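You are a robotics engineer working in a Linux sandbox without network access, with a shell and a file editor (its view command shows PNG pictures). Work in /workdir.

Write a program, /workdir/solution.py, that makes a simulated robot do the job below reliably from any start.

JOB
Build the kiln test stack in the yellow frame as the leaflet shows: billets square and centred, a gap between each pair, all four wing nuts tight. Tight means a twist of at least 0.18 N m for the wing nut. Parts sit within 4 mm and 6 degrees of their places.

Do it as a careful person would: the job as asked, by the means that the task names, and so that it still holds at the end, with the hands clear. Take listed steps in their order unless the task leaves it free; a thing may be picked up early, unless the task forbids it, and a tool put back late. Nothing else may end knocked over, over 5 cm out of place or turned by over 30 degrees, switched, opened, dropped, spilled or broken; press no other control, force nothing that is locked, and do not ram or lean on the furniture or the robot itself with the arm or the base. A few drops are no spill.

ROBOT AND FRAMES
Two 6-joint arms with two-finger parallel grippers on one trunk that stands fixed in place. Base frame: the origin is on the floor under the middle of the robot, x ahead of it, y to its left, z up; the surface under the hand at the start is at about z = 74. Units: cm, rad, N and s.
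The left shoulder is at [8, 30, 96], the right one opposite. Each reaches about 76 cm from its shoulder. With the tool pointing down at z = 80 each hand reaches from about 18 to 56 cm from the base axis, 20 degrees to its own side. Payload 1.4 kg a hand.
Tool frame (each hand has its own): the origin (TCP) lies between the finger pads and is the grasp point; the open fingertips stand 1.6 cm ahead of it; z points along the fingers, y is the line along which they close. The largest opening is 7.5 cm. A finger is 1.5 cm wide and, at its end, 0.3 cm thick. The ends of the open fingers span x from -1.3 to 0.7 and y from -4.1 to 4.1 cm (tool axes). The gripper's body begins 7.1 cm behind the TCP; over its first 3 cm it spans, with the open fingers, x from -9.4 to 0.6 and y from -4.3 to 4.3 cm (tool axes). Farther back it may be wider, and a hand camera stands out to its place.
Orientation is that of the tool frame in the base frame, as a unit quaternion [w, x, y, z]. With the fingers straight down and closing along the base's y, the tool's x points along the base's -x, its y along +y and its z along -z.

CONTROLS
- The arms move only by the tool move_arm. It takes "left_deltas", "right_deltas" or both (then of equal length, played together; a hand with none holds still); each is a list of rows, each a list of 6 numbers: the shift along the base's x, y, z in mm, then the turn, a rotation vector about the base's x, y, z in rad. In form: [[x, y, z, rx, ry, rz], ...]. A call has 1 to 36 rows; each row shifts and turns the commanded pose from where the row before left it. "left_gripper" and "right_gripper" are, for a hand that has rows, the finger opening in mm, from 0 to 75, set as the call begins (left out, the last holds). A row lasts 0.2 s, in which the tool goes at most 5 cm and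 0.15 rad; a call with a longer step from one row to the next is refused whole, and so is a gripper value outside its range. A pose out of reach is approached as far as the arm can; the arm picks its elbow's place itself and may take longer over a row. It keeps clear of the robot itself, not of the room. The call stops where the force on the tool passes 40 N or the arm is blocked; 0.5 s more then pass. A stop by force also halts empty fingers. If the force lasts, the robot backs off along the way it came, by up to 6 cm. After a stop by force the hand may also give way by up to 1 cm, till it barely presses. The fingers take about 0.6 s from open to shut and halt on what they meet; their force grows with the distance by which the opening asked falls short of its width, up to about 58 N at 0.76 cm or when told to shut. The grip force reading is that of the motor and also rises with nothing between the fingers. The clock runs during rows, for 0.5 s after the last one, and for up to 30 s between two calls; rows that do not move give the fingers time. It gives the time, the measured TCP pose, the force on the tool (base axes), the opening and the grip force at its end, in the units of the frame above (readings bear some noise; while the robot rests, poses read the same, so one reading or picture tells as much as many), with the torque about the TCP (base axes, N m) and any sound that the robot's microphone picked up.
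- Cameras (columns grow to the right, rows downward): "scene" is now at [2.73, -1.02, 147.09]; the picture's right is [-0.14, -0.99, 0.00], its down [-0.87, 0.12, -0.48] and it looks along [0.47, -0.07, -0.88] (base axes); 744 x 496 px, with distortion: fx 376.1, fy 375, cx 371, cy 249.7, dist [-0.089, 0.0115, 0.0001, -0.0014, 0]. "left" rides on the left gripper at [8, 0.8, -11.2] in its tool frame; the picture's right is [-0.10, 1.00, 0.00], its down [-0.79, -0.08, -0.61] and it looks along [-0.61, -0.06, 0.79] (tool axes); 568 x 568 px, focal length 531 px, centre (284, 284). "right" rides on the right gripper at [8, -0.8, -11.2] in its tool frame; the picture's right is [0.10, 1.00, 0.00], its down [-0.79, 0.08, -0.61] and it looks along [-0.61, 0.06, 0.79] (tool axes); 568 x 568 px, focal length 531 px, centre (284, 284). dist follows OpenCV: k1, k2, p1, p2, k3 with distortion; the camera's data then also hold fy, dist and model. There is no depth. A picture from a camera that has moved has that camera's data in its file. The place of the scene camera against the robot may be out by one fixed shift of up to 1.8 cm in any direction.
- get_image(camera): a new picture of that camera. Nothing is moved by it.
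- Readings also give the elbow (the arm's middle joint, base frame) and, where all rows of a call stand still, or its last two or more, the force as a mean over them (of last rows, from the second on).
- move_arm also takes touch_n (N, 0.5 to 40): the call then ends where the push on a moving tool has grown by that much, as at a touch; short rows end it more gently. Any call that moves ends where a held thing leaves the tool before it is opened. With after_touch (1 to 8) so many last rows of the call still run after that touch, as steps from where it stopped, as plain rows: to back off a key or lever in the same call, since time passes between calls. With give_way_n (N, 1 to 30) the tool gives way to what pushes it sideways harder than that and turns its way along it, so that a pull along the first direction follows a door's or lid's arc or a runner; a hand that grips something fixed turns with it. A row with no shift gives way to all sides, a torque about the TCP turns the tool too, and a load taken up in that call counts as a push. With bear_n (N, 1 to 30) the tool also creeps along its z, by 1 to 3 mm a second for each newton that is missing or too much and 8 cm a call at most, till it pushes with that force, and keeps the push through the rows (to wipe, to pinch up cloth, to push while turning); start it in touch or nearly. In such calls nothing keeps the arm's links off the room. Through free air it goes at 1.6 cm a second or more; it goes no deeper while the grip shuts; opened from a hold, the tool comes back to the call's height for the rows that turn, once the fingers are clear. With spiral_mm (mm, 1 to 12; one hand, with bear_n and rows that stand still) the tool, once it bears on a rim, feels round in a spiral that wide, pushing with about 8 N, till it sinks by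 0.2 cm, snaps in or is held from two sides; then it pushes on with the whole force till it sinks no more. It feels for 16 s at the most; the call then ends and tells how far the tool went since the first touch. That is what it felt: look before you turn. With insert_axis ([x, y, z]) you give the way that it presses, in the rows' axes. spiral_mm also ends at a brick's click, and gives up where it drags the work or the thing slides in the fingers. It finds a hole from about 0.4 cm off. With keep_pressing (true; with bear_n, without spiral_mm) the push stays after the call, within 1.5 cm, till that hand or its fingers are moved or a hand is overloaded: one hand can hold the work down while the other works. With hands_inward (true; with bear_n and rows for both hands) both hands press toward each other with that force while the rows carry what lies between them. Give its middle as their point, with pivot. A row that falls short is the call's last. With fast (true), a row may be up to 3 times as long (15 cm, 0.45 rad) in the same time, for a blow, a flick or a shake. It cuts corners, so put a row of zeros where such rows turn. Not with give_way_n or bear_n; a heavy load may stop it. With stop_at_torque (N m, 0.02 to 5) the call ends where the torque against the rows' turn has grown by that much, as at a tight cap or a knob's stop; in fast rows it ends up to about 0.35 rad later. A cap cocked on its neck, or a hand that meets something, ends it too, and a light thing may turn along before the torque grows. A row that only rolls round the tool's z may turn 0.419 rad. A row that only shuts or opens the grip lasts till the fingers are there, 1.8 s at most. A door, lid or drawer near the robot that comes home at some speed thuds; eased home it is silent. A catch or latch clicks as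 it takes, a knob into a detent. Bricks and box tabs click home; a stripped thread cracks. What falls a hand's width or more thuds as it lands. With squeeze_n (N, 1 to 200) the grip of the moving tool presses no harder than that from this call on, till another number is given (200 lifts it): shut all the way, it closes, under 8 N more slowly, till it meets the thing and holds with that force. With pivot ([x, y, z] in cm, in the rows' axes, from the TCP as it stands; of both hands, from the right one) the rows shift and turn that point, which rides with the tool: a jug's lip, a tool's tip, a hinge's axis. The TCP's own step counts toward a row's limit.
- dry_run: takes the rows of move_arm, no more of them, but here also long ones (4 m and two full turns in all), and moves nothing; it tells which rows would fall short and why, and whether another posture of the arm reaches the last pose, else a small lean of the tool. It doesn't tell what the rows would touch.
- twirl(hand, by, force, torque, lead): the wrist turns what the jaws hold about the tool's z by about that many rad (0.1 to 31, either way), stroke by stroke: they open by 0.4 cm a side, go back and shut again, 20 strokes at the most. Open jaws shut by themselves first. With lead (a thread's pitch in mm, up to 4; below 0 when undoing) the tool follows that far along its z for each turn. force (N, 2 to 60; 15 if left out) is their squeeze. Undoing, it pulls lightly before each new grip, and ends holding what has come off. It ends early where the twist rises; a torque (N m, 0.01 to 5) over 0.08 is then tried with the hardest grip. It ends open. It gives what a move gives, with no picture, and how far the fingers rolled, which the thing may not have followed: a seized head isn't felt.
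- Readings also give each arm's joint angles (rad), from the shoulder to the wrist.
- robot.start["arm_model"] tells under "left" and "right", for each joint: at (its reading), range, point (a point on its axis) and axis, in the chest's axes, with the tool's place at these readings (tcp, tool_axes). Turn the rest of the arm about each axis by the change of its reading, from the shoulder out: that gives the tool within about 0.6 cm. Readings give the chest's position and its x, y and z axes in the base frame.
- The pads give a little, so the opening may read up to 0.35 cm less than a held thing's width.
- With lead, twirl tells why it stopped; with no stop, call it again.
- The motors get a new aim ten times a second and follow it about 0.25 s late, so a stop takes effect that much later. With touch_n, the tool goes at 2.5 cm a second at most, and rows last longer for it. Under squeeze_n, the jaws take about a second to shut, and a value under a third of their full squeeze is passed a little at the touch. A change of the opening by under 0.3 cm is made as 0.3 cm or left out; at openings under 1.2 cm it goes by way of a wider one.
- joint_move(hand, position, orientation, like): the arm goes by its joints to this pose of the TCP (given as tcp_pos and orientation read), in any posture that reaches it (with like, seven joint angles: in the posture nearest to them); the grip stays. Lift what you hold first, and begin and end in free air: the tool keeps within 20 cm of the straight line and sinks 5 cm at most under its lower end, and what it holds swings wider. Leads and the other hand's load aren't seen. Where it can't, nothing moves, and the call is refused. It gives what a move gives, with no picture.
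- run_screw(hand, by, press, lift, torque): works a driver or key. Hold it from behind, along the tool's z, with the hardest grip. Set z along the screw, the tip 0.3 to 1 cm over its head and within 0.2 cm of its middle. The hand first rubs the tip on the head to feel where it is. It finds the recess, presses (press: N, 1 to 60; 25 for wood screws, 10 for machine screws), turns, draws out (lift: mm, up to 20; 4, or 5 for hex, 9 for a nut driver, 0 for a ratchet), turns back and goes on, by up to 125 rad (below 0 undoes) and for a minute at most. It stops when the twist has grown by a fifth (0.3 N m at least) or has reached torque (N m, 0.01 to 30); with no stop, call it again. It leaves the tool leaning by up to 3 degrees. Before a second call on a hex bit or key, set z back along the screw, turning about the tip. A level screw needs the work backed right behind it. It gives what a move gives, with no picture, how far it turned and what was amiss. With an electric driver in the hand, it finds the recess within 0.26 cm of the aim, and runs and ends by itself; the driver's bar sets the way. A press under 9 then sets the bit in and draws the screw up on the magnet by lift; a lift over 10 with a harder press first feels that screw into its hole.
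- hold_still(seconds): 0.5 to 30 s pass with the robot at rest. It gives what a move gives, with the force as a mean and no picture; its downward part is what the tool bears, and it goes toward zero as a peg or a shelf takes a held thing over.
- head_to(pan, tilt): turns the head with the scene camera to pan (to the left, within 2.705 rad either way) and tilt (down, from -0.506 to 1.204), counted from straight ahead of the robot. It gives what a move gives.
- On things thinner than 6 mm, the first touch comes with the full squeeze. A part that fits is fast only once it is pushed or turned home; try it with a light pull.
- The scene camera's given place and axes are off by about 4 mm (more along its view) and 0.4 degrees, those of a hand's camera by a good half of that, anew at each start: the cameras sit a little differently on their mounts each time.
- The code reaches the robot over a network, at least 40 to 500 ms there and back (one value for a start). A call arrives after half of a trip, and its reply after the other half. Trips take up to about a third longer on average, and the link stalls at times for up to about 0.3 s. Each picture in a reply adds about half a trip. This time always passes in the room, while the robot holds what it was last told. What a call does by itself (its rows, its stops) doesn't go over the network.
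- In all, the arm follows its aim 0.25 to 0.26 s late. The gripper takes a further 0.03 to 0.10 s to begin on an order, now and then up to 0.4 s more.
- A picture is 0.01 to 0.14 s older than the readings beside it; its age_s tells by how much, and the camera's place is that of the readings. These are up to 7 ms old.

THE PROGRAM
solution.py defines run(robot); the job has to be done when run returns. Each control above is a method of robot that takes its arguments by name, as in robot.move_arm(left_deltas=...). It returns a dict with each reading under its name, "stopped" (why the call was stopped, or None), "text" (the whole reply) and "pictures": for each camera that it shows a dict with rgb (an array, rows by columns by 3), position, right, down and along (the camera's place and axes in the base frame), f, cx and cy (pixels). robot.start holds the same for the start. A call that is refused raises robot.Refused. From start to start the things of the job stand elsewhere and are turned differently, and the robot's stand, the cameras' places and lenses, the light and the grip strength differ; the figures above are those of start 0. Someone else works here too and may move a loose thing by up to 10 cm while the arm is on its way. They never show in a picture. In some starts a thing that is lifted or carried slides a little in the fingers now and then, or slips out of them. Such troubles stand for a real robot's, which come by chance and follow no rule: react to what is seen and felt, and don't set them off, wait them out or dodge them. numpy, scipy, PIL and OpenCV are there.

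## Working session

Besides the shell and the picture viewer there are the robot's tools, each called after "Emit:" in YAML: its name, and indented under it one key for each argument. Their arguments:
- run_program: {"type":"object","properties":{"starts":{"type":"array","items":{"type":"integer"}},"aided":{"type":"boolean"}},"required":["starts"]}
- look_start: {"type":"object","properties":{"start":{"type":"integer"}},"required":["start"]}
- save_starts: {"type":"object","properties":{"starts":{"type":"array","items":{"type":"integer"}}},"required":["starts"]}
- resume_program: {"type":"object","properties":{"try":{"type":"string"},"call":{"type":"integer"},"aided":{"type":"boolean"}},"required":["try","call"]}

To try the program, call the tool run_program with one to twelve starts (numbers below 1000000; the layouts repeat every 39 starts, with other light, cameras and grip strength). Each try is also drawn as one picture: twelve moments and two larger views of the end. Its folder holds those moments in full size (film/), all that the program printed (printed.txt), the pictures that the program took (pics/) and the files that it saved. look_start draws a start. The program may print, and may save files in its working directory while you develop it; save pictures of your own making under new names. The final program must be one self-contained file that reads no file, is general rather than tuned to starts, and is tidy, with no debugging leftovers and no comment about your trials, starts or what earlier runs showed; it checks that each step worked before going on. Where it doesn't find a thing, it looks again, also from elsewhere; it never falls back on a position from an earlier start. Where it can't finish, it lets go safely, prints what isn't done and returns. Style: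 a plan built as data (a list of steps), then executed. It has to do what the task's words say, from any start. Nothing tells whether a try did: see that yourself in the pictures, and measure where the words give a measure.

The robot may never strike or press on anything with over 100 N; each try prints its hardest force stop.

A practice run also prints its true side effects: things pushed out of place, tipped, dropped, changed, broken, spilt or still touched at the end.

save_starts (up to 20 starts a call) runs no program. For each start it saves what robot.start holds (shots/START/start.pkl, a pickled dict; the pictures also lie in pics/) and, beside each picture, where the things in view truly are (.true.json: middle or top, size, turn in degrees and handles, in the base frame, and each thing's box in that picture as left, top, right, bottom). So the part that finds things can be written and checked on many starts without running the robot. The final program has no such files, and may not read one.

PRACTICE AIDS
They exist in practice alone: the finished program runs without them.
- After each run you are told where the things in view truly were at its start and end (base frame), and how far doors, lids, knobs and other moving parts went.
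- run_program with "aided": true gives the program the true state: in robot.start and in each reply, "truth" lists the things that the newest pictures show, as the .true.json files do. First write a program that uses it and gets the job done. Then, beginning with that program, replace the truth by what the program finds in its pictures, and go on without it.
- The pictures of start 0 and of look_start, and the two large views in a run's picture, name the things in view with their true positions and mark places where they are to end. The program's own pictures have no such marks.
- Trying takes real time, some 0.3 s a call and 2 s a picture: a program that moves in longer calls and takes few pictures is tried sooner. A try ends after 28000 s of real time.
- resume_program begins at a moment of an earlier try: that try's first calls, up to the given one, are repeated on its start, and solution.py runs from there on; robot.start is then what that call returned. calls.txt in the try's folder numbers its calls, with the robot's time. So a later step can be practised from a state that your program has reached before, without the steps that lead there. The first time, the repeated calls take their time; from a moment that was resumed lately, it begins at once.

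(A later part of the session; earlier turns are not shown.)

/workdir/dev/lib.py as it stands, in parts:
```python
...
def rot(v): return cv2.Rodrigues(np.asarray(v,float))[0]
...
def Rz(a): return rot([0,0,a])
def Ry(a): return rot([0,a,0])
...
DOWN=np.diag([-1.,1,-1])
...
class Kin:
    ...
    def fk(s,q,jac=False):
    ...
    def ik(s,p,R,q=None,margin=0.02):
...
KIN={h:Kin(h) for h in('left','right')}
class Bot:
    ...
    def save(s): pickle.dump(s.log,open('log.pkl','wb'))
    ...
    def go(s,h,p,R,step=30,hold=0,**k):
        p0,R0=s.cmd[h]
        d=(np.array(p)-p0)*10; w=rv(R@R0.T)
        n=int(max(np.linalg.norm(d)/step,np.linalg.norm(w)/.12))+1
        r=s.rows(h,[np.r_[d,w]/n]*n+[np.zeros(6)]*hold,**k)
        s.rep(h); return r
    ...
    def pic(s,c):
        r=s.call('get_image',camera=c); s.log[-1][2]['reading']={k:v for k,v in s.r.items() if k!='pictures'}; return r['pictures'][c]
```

```bash
cd /workdir; cat > dev/a1.py <<'E'
from lib import *
import sys
L=pickle.load(open(sys.argv[1]+'/log.pkl','rb'))
h='right';K=KIN[h];qp=None
for n,k,r,c in L[1:45]:
    if h+'_tcp_pos' not in r: continue
    q=np.array(r[h+'_joint angles'])[J]
    qc,e=K.ik(*c[h],q); p,R=K.fk(q)
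    if qp is not None: print('dq_cmd',np.round((qc-qp)*1e3).astype(int),'q-qc',np.round((q-qc)*1e3).astype(int),'fk-read',(p-r[h+'_tcp_pos'])*10)
    qp=qc
E
cd dev; python3 a1.py ../runs/006_start0
cd ..; cat > solution.py <<'E'
import sys; sys.path.insert(0,'/workdir/dev')
from lib import *
def run(robot):
    b=Bot(robot); h='right'
    b.go('left',[28,42,98],DOWN)
    for p,yaw,t in (([36,-10,97],0,0),([30,-10,97],0,0),([32,-14,97],.7,0),([34,-10,96],1.5,0),([34,-6,96],-.7,0),([28,-16,93],0,0),([26,-10,93],.3,.4),([30,-20,95],.8,.4)):
        b.go(h,p,Rz(yaw)@Ry(-t)@DOWN); b.pic(h)
    b.go(h,[38,-50,95],DOWN); b.pic('scene')
    b.go(h,[40,-52.4,80],DOWN); b.pic(h)
    b.go(h,[38.5,-52.4,80],Rz(-1.5)@DOWN); b.pic(h)
    b.go(h,[26,-55,80],Rz(-.5)@DOWN); b.pic(h)
    b.go(h,[26,-55,80],Rz(.5)@DOWN); b.pic(h)
    b.go(h,[48,-30,82],Rz(.5)@DOWN); b.pic(h)
    b.save()
E
```

```text
dq_cmd [0 0 0 0 0 0] q-qc [ -3 -17  17  -5  -7  -5] fk-read [-0.29  0.29 -0.22]
dq_cmd [0 0 0 0 0 0] q-qc [ -3 -17  17  -5  -7  -5] fk-read [-0.29  0.19 -0.22]
dq_cmd [0 0 0 0 0 0] q-qc [ -3 -17  17  -5  -7  -5] fk-read [-0.29  0.19 -0.22]
dq_cmd [0 0 0 0 0 0] q-qc [ -3 -17  17  -5  -7  -5] fk-read [-0.29  0.09 -0.12]
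dq_cmd [-2  6 -9  3  0 -2] q-qc [ -1 -17  20  -6  -7  -3] fk-read [-0.19  0.25  0.26]
dq_cmd [-2  6 -9  3  0 -2] q-qc [ -3 -16  19  -8  -7  -1] fk-read [ 0.01 -0.2  -0.22]
dq_cmd [-2  6 -9  3  0 -2] q-qc [ -1 -18  22 -11  -7   1] fk-read [ 0.02  0.07 -0.41]
dq_cmd [-2  6 -9  3  0 -2] q-qc [ -1 -16  18 -10  -7   1] fk-read [ 0.19 -0.11  0.3 ]
dq_cmd [-2  6 -9  3  0 -2] q-qc [  1 -16  17  -8  -7   3] fk-read [-0.25 -0.46 -0.32]
dq_cmd [-2  6 -9  3  0 -2] q-qc [  2 -19  22 -11  -7   5] fk-read [-0.15 -0.11  0.  ]
dq_cmd [ 2 -6  9 -3  0  2] q-qc [  1 -13  13 -10  -7   3] fk-read [-0.04  0.13 -0.07]
dq_cmd [ 2 -6  9 -3  0  2] q-qc [ 1 -7  4 -7 -7  1] fk-read [ 0.06 -0.16 -0.17]
dq_cmd [ 2 -6  9 -3  0  2] q-qc [ 1 -1  1 -4 -7 -1] fk-read [-0.04 -0.13 -0.16]
dq_cmd [ 2 -6  9 -3  0  2] q-qc [-1  5  1 -1 -7 -3] fk-read [-0.34  0.25 -0.17]
dq_cmd [ 2 -6  9 -3  0  2] q-qc [-3  9 -1 -1 -7 -5] fk-read [-0.02 -0.    0.31]
dq_cmd [ 2 -6  9 -3  0  2] q-qc [-3  9  1  2 -7 -5] fk-read [-0.53  0.21 -0.12]
dq_cmd [ 3  3 -5  2  0  3] q-qc [-5  6  6  0 -7 -5] fk-read [-0.13 -0.06 -0.22]
dq_cmd [ 3  3 -5  2  0  3] q-qc [-4  3 11 -2 -7 -4] fk-read [-0.13 -0.39 -0.22]
dq_cmd [ 3  3 -5  2  0  3] q-qc [-4 -1 17 -3 -7 -5] fk-read [-0.04 -0.2  -0.02]
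dq_cmd [ 3  3 -5  2  0  3] q-qc [-6 -4 17 -5 -7 -8] fk-read [-0.14  0.03 -0.16]
dq_cmd [ 3  3 -5  2  0  3] q-qc [-5 -8 16 -7 -7 -5] fk-read [ 0.24 -0.1   0.42]
dq_cmd [ 3  3 -5  2  0  3] q-qc [-7 -9 11 -7 -7 -8] fk-read [-0.3  -0.26 -0.25]
dq_cmd [-3 -3  5 -2  0 -3] q-qc [-4 -6  6 -5 -7 -5] fk-read [-0.5  -0.16 -0.35]
dq_cmd [-3 -3  5 -2  0 -3] q-qc [-4 -2  1 -3 -7 -1] fk-read [-0.08 -0.16 -0.15]
dq_cmd [-3 -3  5 -2  0 -3] q-qc [ 0  1 -4 -3 -7  2] fk-read [ 0.24  0.08 -0.32]
dq_cmd [-3 -3  5 -2  0 -3] q-qc [ 1  5 -7 -2 -7  3] fk-read [ 0.15 -0.24 -0.25]
dq_cmd [-3 -3  5 -2  0 -3] q-qc [ 4  6 -1 -2 -7  2] fk-read [-0.33  0.21  0.08]
dq_cmd [-3 -3  5 -2  0 -3] q-qc [ 4  9 -6  0 -7  4] fk-read [ 0.19 -0.03  0.48]
dq_cmd [ 0  0 -6  6  0  0] q-qc [ 4  9  1 -6 -7  4] fk-read [0.19 0.07 0.28]
dq_cmd [ 0  0 -6  6  0  0] q-qc [  4   9   7 -10  -7   4] fk-read [0.07 0.02 0.36]
dq_cmd [ 0  0 -6  6  0  0] q-qc [ 2  8 14 -9 -7  2] fk-read [-0.07  0.09  0.14]
dq_cmd [ 0  0 -6  6  0  0] q-qc [ 2  8 13 -9 -7  2] fk-read [-0.02  0.06 -0.09]
dq_cmd [ 0  0 -7  6  0  0] q-qc [ 2  8  9 -6 -7  2] fk-read [-0.41  0.05 -0.  ]
dq_cmd [ 0  0 -7  6  0  0] q-qc [ 2  7 14 -9 -7  2] fk-read [-0.03 -0.3  -0.17]
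dq_cmd [ 0  0  7 -6  0  0] q-qc [ 2  8  8 -5 -7  2] fk-read [-0.02  0.04 -0.15]
dq_cmd [ 0  0  7 -6  0  0] q-qc [ 2  8  1  1 -7  2] fk-read [-0.12 -0.06  0.05]
dq_cmd [ 0  0  6 -6  0  0] q-qc [ 2  6  3 -2 -7  2] fk-read [0.17 0.02 0.34]
dq_cmd [ 0  0  6 -6  0  0] q-qc [ 2  7  0  0 -7  2] fk-read [0.   0.15 0.53]
dq_cmd [ 0  0  6 -6  0  0] q-qc [ 2  7  4 -2 -7  2] fk-read [0.06 0.05 0.29]
dq_cmd [ 0  0  6 -6  0  0] q-qc [ 2  7  1  0 -7  2] fk-read [ 0.19 -0.04  0.18]
dq_cmd [ 1  1 -1  0  0 -9] q-qc [ 1  6  3  3 -7  4] fk-read [ 0.06 -0.03  0.24]
dq_cmd [ 1  1 -1  0  0 -9] q-qc [ 0  5  4  1 -4  5] fk-read [-0.07  0.28  0.39]
dq_cmd [ 1  1 -1  0  0 -9] q-qc [ 0  4  6  2 -4  2] fk-read [-0.37  0.01  0.37]
```

Emit:
run_program:
  starts: [0]
  aided: true

```text
start 0: the program ran to its end; ended at 35 s after 29 calls; force stops 0; side effects: none; picture: runs/007_start0/film.png
truly, at the start (base frame, cm): red-ended billet middle [32.0, 7.5, 75.5], turned 10.0 degrees; red-ended billet middle [34.4, -36.1, 75.5], turned 1.0 degrees; drilled sticker middle [48.9, 15.4, 74.8], turned -2.0 degrees; drilled sticker middle [51.6, -31.9, 74.8], turned -158.0 degrees; green-ended billet middle [31.9, -26.4, 75.2], turned -2.0 degrees; green-ended billet middle [33.9, 25.5, 75.2], turned 12.0 degrees; drilled sticker middle [65.3, 19.7, 74.8], turned -108.0 degrees; drilled sticker middle [61.2, -32.6, 74.8], turned -2.0 degrees; blue-ended billet middle [35.0, 16.1, 74.9], turned 0.0 degrees; blue-ended billet middle [37.5, -46.1, 74.9], turned 3.0 degrees; clamp bar middle [53.5, -10.7, 74.9], turned 3.0 degrees; clamp bar middle [60.6, -4.3, 74.9], turned -3.0 degrees; wing nut middle [27.3, 35.6, 74.8], turned -12.0 degrees; wing nut middle [52.9, 36.2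, 74.8], turned -112.0 degrees; wing nut middle [24.2, -54.9, 74.8], turned 59.0 degrees; wing nut middle [38.5, -52.4, 75.1], turned -8.0 degrees
truly, at the end (base frame, cm): red-ended billet middle [32.0, 7.5, 75.5], turned 10.0 degrees; red-ended billet middle [34.4, -36.1, 75.5], turned 1.0 degrees; drilled sticker middle [48.9, 15.4, 74.8], turned -2.0 degrees; drilled sticker middle [51.6, -31.9, 74.8], turned -158.0 degrees; green-ended billet middle [31.9, -26.4, 75.2], turned -2.0 degrees; green-ended billet middle [33.9, 25.5, 75.2], turned 12.0 degrees; drilled sticker middle [65.3, 19.7, 74.8], turned -108.0 degrees; drilled sticker middle [61.2, -32.6, 74.8], turned -2.0 degrees; blue-ended billet middle [35.0, 16.1, 74.9], turned 0.0 degrees; blue-ended billet middle [37.5, -46.1, 74.9], turned 3.0 degrees; clamp bar middle [53.5, -10.7, 74.9], turned 3.0 degrees; clamp bar middle [60.6, -4.3, 74.9], turned -3.0 degrees; wing nut middle [27.3, 35.6, 74.8], turned -12.0 degrees; wing nut middle [52.9, 36.2, 74.8], turned -112.0 degrees; wing nut middle [24.2, -54.9, 74.8], turned 59.0 degrees; leaflet middle [75.4, -15.9, 87.3], turned -87.0 degrees
```

```bash
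cd /workdir; R=$(ls -d runs/* | tail -1); cat $R/log.txt | cut -c1-220; cat > dev/sheet.py <<'E'
import cv2,glob,numpy as np,sys,os
def sheet(ims,cols,out='/workdir/dev/m.png',scale=1):
    H=max(i.shape[0] for i in ims);W=max(i.shape[1] for i in ims)
    rows=(len(ims)+cols-1)//cols
    S=np.zeros((rows*H,cols*W,3),np.uint8)
    for k,i in enumerate(ims): S[k//cols*H:k//cols*H+i.shape[0],k%cols*W:k%cols*W+i.shape[1]]=i
    if scale!=1:S=cv2.resize(S,None,fx=scale,fy=scale,interpolation=cv2.INTER_AREA if scale<1 else cv2.INTER_CUBIC)
    cv2.imwrite(out,S)
if __name__=='__main__':
    f=sorted(glob.glob(sys.argv[1]+'/pics/*.png'))
    f=eval('f['+sys.argv[2]+']') if ':' in sys.argv[2] else [f[int(i)] for i in sys.argv[2].split(',')]
    ims=[]
    for x in f:
        i=cv2.imread(x);cv2.putText(i,os.path.basename(x)[:-4],(3,i.shape[0]-6),0,.6,(0,255,255),1);ims.append(i)
    sheet(ims,int(sys.argv[3]),scale=float(sys.argv[4]) if len(sys.argv)>4 else 1)
E
python3 dev/sheet.py $R 4,6,8,10,12,14 3
```

```text
 l t 1.6 cmd [28. 42. 98.] err mm [-0.1  1.1  3.8] deg [ 0.46 -0.23  0.34] F [-0.3, 0.3, 0.6] w 7.5 
 r t 3.2 cmd [ 36. -10.  97.] err mm [-3.8 -2.8  2.1] deg [ 0.23 -0.11 -0.  ] F [-1.5, -0.3, -1.5] w 7.5 
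 r t 4.5 cmd [ 30. -10.  97.] err mm [ 1.3  0.2 -1.8] deg [-0.    0.34  0.11] F [1.0, 0.4, 0.0] w 7.5 
 r t 6.4 cmd [ 32. -14.  97.] err mm [-0.2  1.3 -0.7] deg [ 0.07  0.15 -0.23] F [-0.2, 0.5, -0.4] w 7.5 
 r t 8.6 cmd [ 34. -10.  96.] err mm [-1.1 -4.   1.8] deg [ 0.17  0.16 -0.73] F [-0.8, -1.9, 0.0] w 7.5 
 r t 13.1 cmd [34. -6. 96.] err mm [-0.9  0.1 -2.7] deg [-0.07  0.15  0.48] F [1.0, 1.1, 1.0] w 7.5 
 r t 15.0 cmd [ 28. -16.  93.] err mm [ 1.   0.1 -0.9] deg [-0.23  0.23 -0.11] F [2.6, 0.9, -0.1] w 7.5 
 r t 16.8 cmd [ 26. -10.  93.] err mm [-0.4 -1.  -0.7] deg [-0.06  0.4  -0.4 ] F [1.3, 0.6, 0.9] w 7.5 
 r t 18.7 cmd [ 30. -20.  95.] err mm [-3.1 -2.1 -3.3] deg [-0.42  0.34 -0.14] F [-1.6, 0.2, -1.6] w 7.5 
 r t 21.6 cmd [ 38. -50.  95.] err mm [-1.5  0.4  1.2] deg [ 0.34 -0.69  0.46] F [-1.7, 1.0, 0.3] w 7.5 
 r t 23.5 cmd [ 40.  -52.4  80. ] err mm [ 3.9 -0.2  6.9] deg [ 0.11 -1.15  0.  ] F [-1.0, 0.9, 1.0] w 7.5 
 r t 26.8 cmd [ 38.5 -52.4  80. ] err mm [-0.5  1.5 -4.3] deg [0.71 0.43 0.73] F [1.3, -1.0, 0.4] w 7.5 
 r t 29.3 cmd [ 26. -55.  80.] err mm [ 0.4  0.7 -2.6] deg [ 0.45  0.36 -0.17] F [1.2, -0.7, -0.1] w 7.5 
 r t 31.9 cmd [ 26. -55.  80.] err mm [-1.2 -1.7 -2.4] deg [ 0.5   0.36 -0.27] F [1.2, -1.9, -0.8] w 7.5 
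 r t 35.0 cmd [ 48. -30.  82.] err mm [-3.1 -2.   3.2] deg [ 0.73 -0.52  0.31] F [-3.1, 0.1, 0.6] w 7.5 
```

View /workdir/dev/m.png

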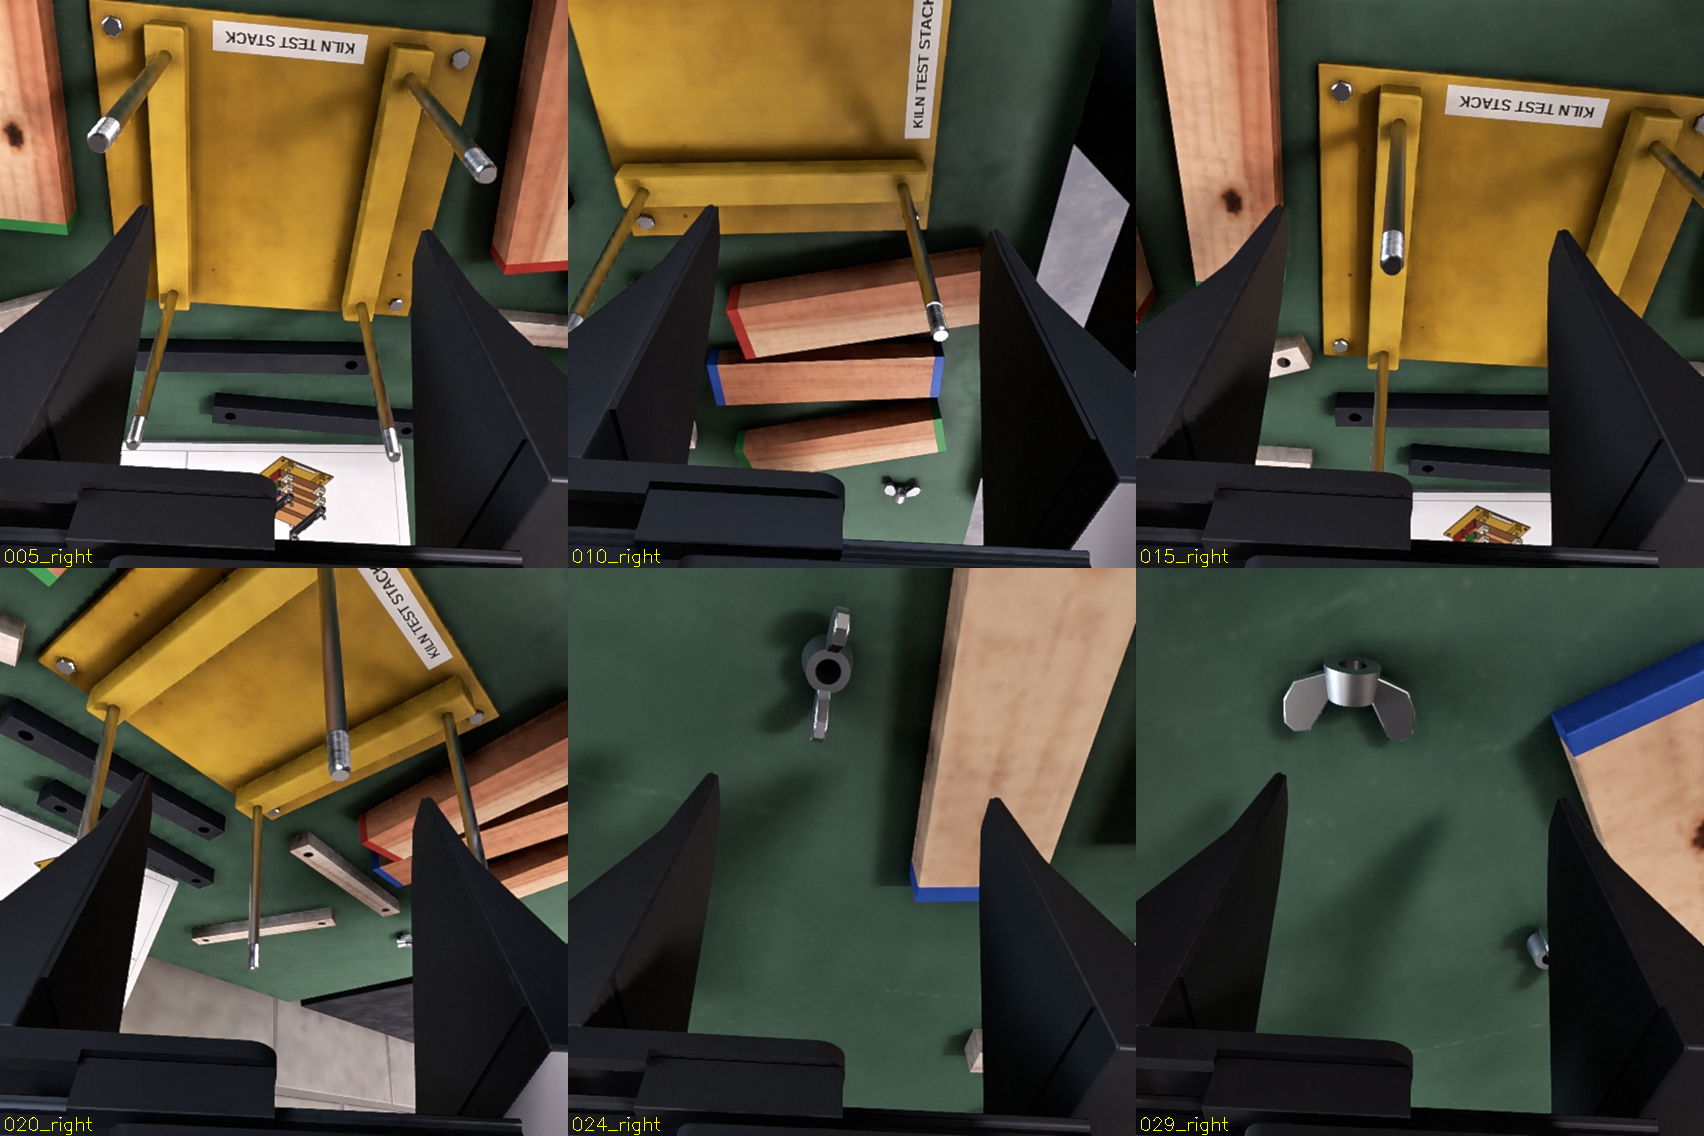

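```bash
cd /workdir/dev; cat > z.py <<'E'
import cv2,sys,numpy as np
from sheet import sheet
def zoom(im,x0,y0,x1,y1,k,grid=True):
    c=cv2.resize(im[y0:y1,x0:x1],None,fx=k,fy=k,interpolation=cv2.INTER_CUBIC)
    if grid:
        st=20 if k<5 else 10
        for x in range((x0//st+1)*st,x1,st): X=int((x-x0+.5)*k);cv2.line(c,(X,0),(X,6),(255,255,0),1);cv2.putText(c,str(x),(X-12,17),0,.35,(255,255,0),1)
        for y in range((y0//st+1)*st,y1,st): Y=int((y-y0+.5)*k);cv2.line(c,(0,Y),(6,Y),(255,255,0),1);cv2.putText(c,str(y),(8,Y+4),0,.35,(255,255,0),1)
    return c
E
python3 - <<'E'
from z import *
import glob
f=sorted(glob.glob('../runs/007_start0/pics/*.png')); print([x[-13:] for x in f])
I=[cv2.imread(x) for x in f]
sheet([zoom(I[10],290,130,390,230,5),zoom(I[8],205,200,305,300,5),zoom(I[12],210,10,330,190,3),zoom(I[13],160,30,340,190,3),zoom(I[14],130,60,300,190,3),zoom(I[15],150,40,330,200,3)],3)
E
```

```text
['/000_left.png', '000_right.png', '000_scene.png', '003_right.png', '005_right.png', '008_right.png', '010_right.png', '013_right.png', '015_right.png', '017_right.png', '020_right.png', '022_scene.png', '024_right.png', '027_right.png', '029_right.png', '032_right.png', '034_right.png']
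```

View /workdir/dev/m.png

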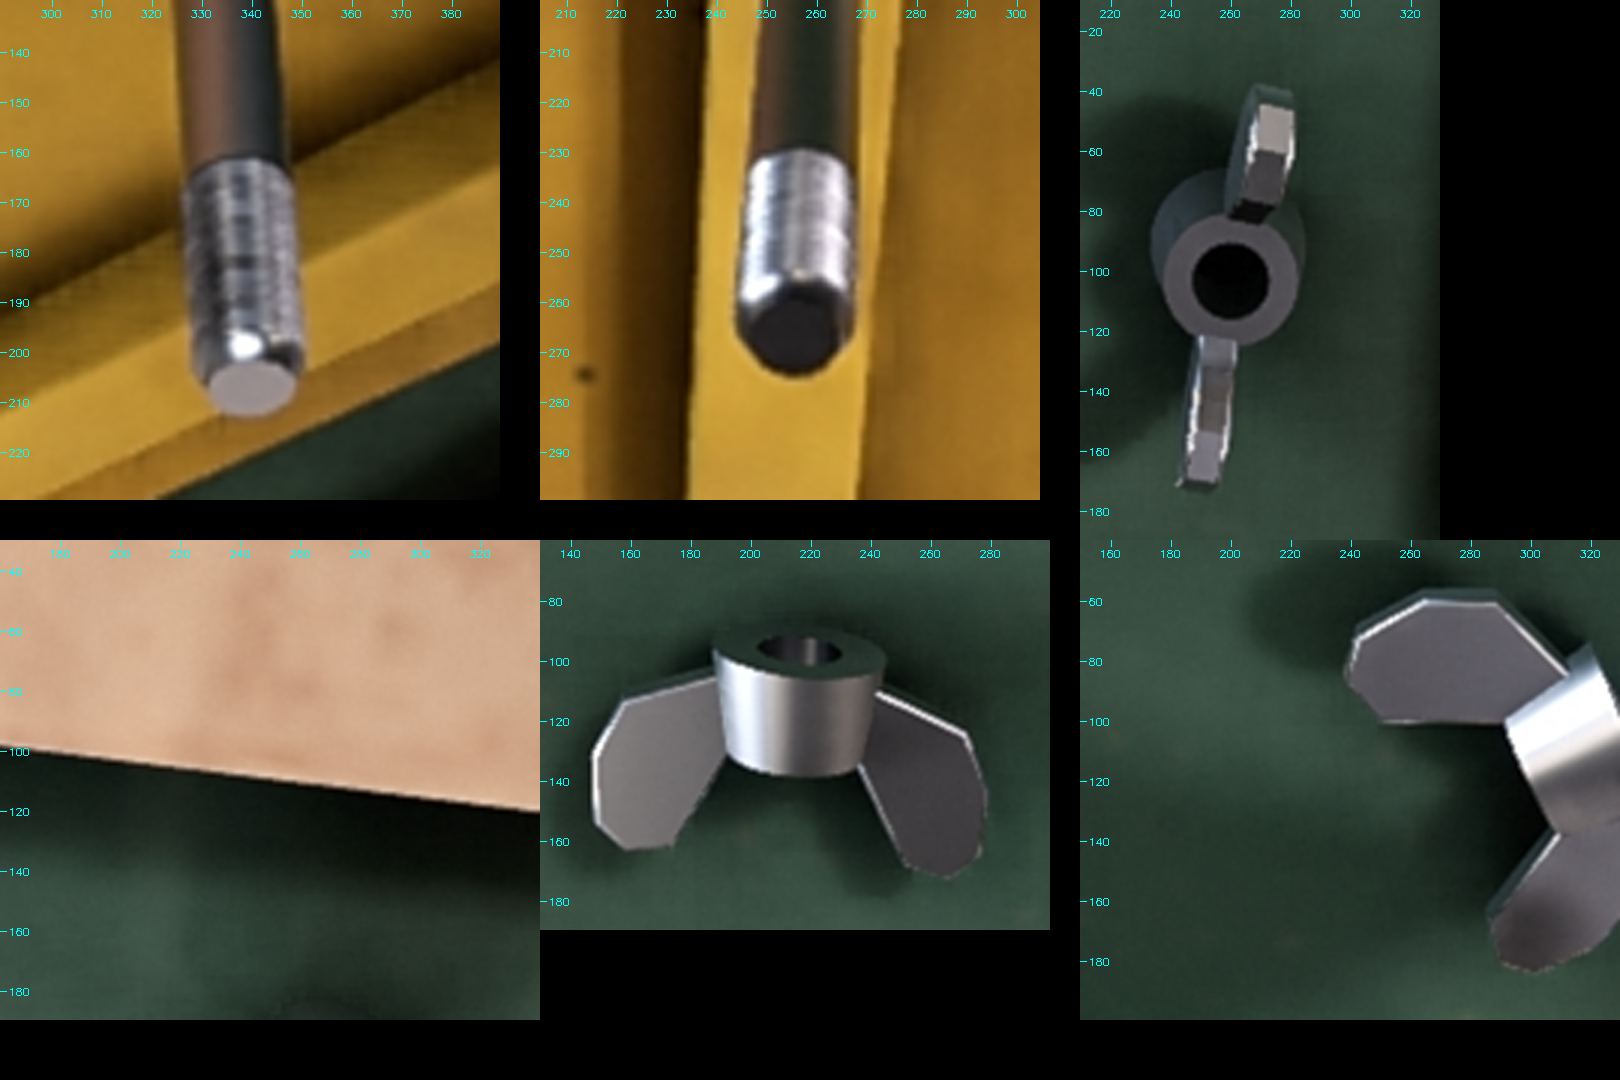

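```bash
cd /workdir/dev; cat > b0.py <<'E'
from lib import *
from scipy.optimize import least_squares
L=pickle.load(open('../runs/007_start0/log.pkl','rb'))
P=[(k['camera'],r['pictures'][k['camera']]) for n,k,r,c in L if n=='get_image']
S=pickle.load(open('../shots/0/start.pkl','rb'))['pictures']
# rough clicks: name -> (sx,sy)
def pts(d):
    px,py,pz,bx,by,rx,ry,rz,th=d
    M={}
    for n,sx,sy in(('NR',-1,-1),('NL',-1,1),('FR',1,-1),('FL',1,1)):
        M['p'+n]=[sx*px,sy*py,pz];M['b'+n]=[sx*bx,sy*by,pz+.35];M['t'+n]=[sx*rx,sy*ry,th];M['r'+n]=[sx*rx,sy*ry,rz]
    return M
obs=[(P[1][1],dict(bNR=(111,26),bNL=(461,59),bFL=(396,303),pNL=(486,37),tNR=(98,142),tNL=(486,174),tFR=(133,444),tFL=(394,458),rNR=(165,56),rNL=(409,80),rFR=(173,294),rFL=(361,307))),
(P[5][1],dict(bNR=(205,90),bFR=(204,345),pNR=(183,64),pFR=(188,354),tNR=(256,266),rNR=(262,125),rFR=(246,356),rNL=(520,147))),
(P[7][1],dict(bFR=(65,97),pFR=(39,90),bNL=(477,148),pNL=(499,146),tNR=(340,207),tFL=(254,398),rFR=(113,141),rFL=(257,240),rNL=(447,148))),
(P[3][1],dict(bFL=(77,222),tNL=(373,336),rNL=(335,185),rFL=(74,190),pNL=(358,230),pFL=(66,237))),
(S['right'],dict(pNR=(224,27),pNL=(542,56),pFR=(219,277),bNR=(241,48),bNL=(522,74),bFR=(234,268),tNR=(296,150),tFR=(271,387),rNR=(286,74),rNL=(484,91),rFR=(270,273)))]
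def res(x):
    M=pts(x[:9]);F=x[9:12];r=[]
    for i,(c,o) in enumerate(obs):
        d=x[12+6*i:18+6*i]
        R=rot(d[3:])@np.array([c['right'],c['down'],c['along']]).T;p=c['position']+d[:3]
        for k,uv in o.items():
            X=R.T@(Rz(F[2])@M[k]+[F[0],F[1],74]-p); r+=list(X[:2]/X[2]*c['f']+283.5-uv)
        r+=list(d[:3]/.7)+list(d[3:]/.06)
    r.append((x[5]-8.3)/.3); r.append((x[2]-.6)/.1)
    return r
x=np.r_[11,11,.6,10,10,8.3,7.5,2.2,16,36,-10,0,np.zeros(6*len(obs))]
s=least_squares(res,x);x=s.x;print(x[:12],np.std(s.fun))
for i in range(len(obs)):print(x[12+6*i:15+6*i],np.degrees(x[15+6*i:18+6*i]))
E
python3 b0.py
python3 - <<'E'
from z import *
import glob
f=sorted(glob.glob('../runs/007_start0/pics/*.png'))
I=[cv2.imread(x) for x in f]
sheet([zoom(I[16],0,0,568,400,1.5),zoom(I[11],300,160,480,330,4)],2)
E
```

```text
[10.42 11.48  0.6   9.22 10.24  8.21  6.98  2.79 16.29 37.66 -9.43  0.01] 0.7089330510555983
[ 0.09 -0.12  0.3 ] [0.39 2.57 0.01]
[ 0.03 -0.01  0.24] [0.8  2.42 0.28]
[-0.14 -0.06 -0.27] [1.16 2.01 0.97]
[ 0.02  0.02 -0.51] [ 0.09  2.29 -0.25]
[-0.    0.16  0.32] [ 1.    2.25 -0.04]
```

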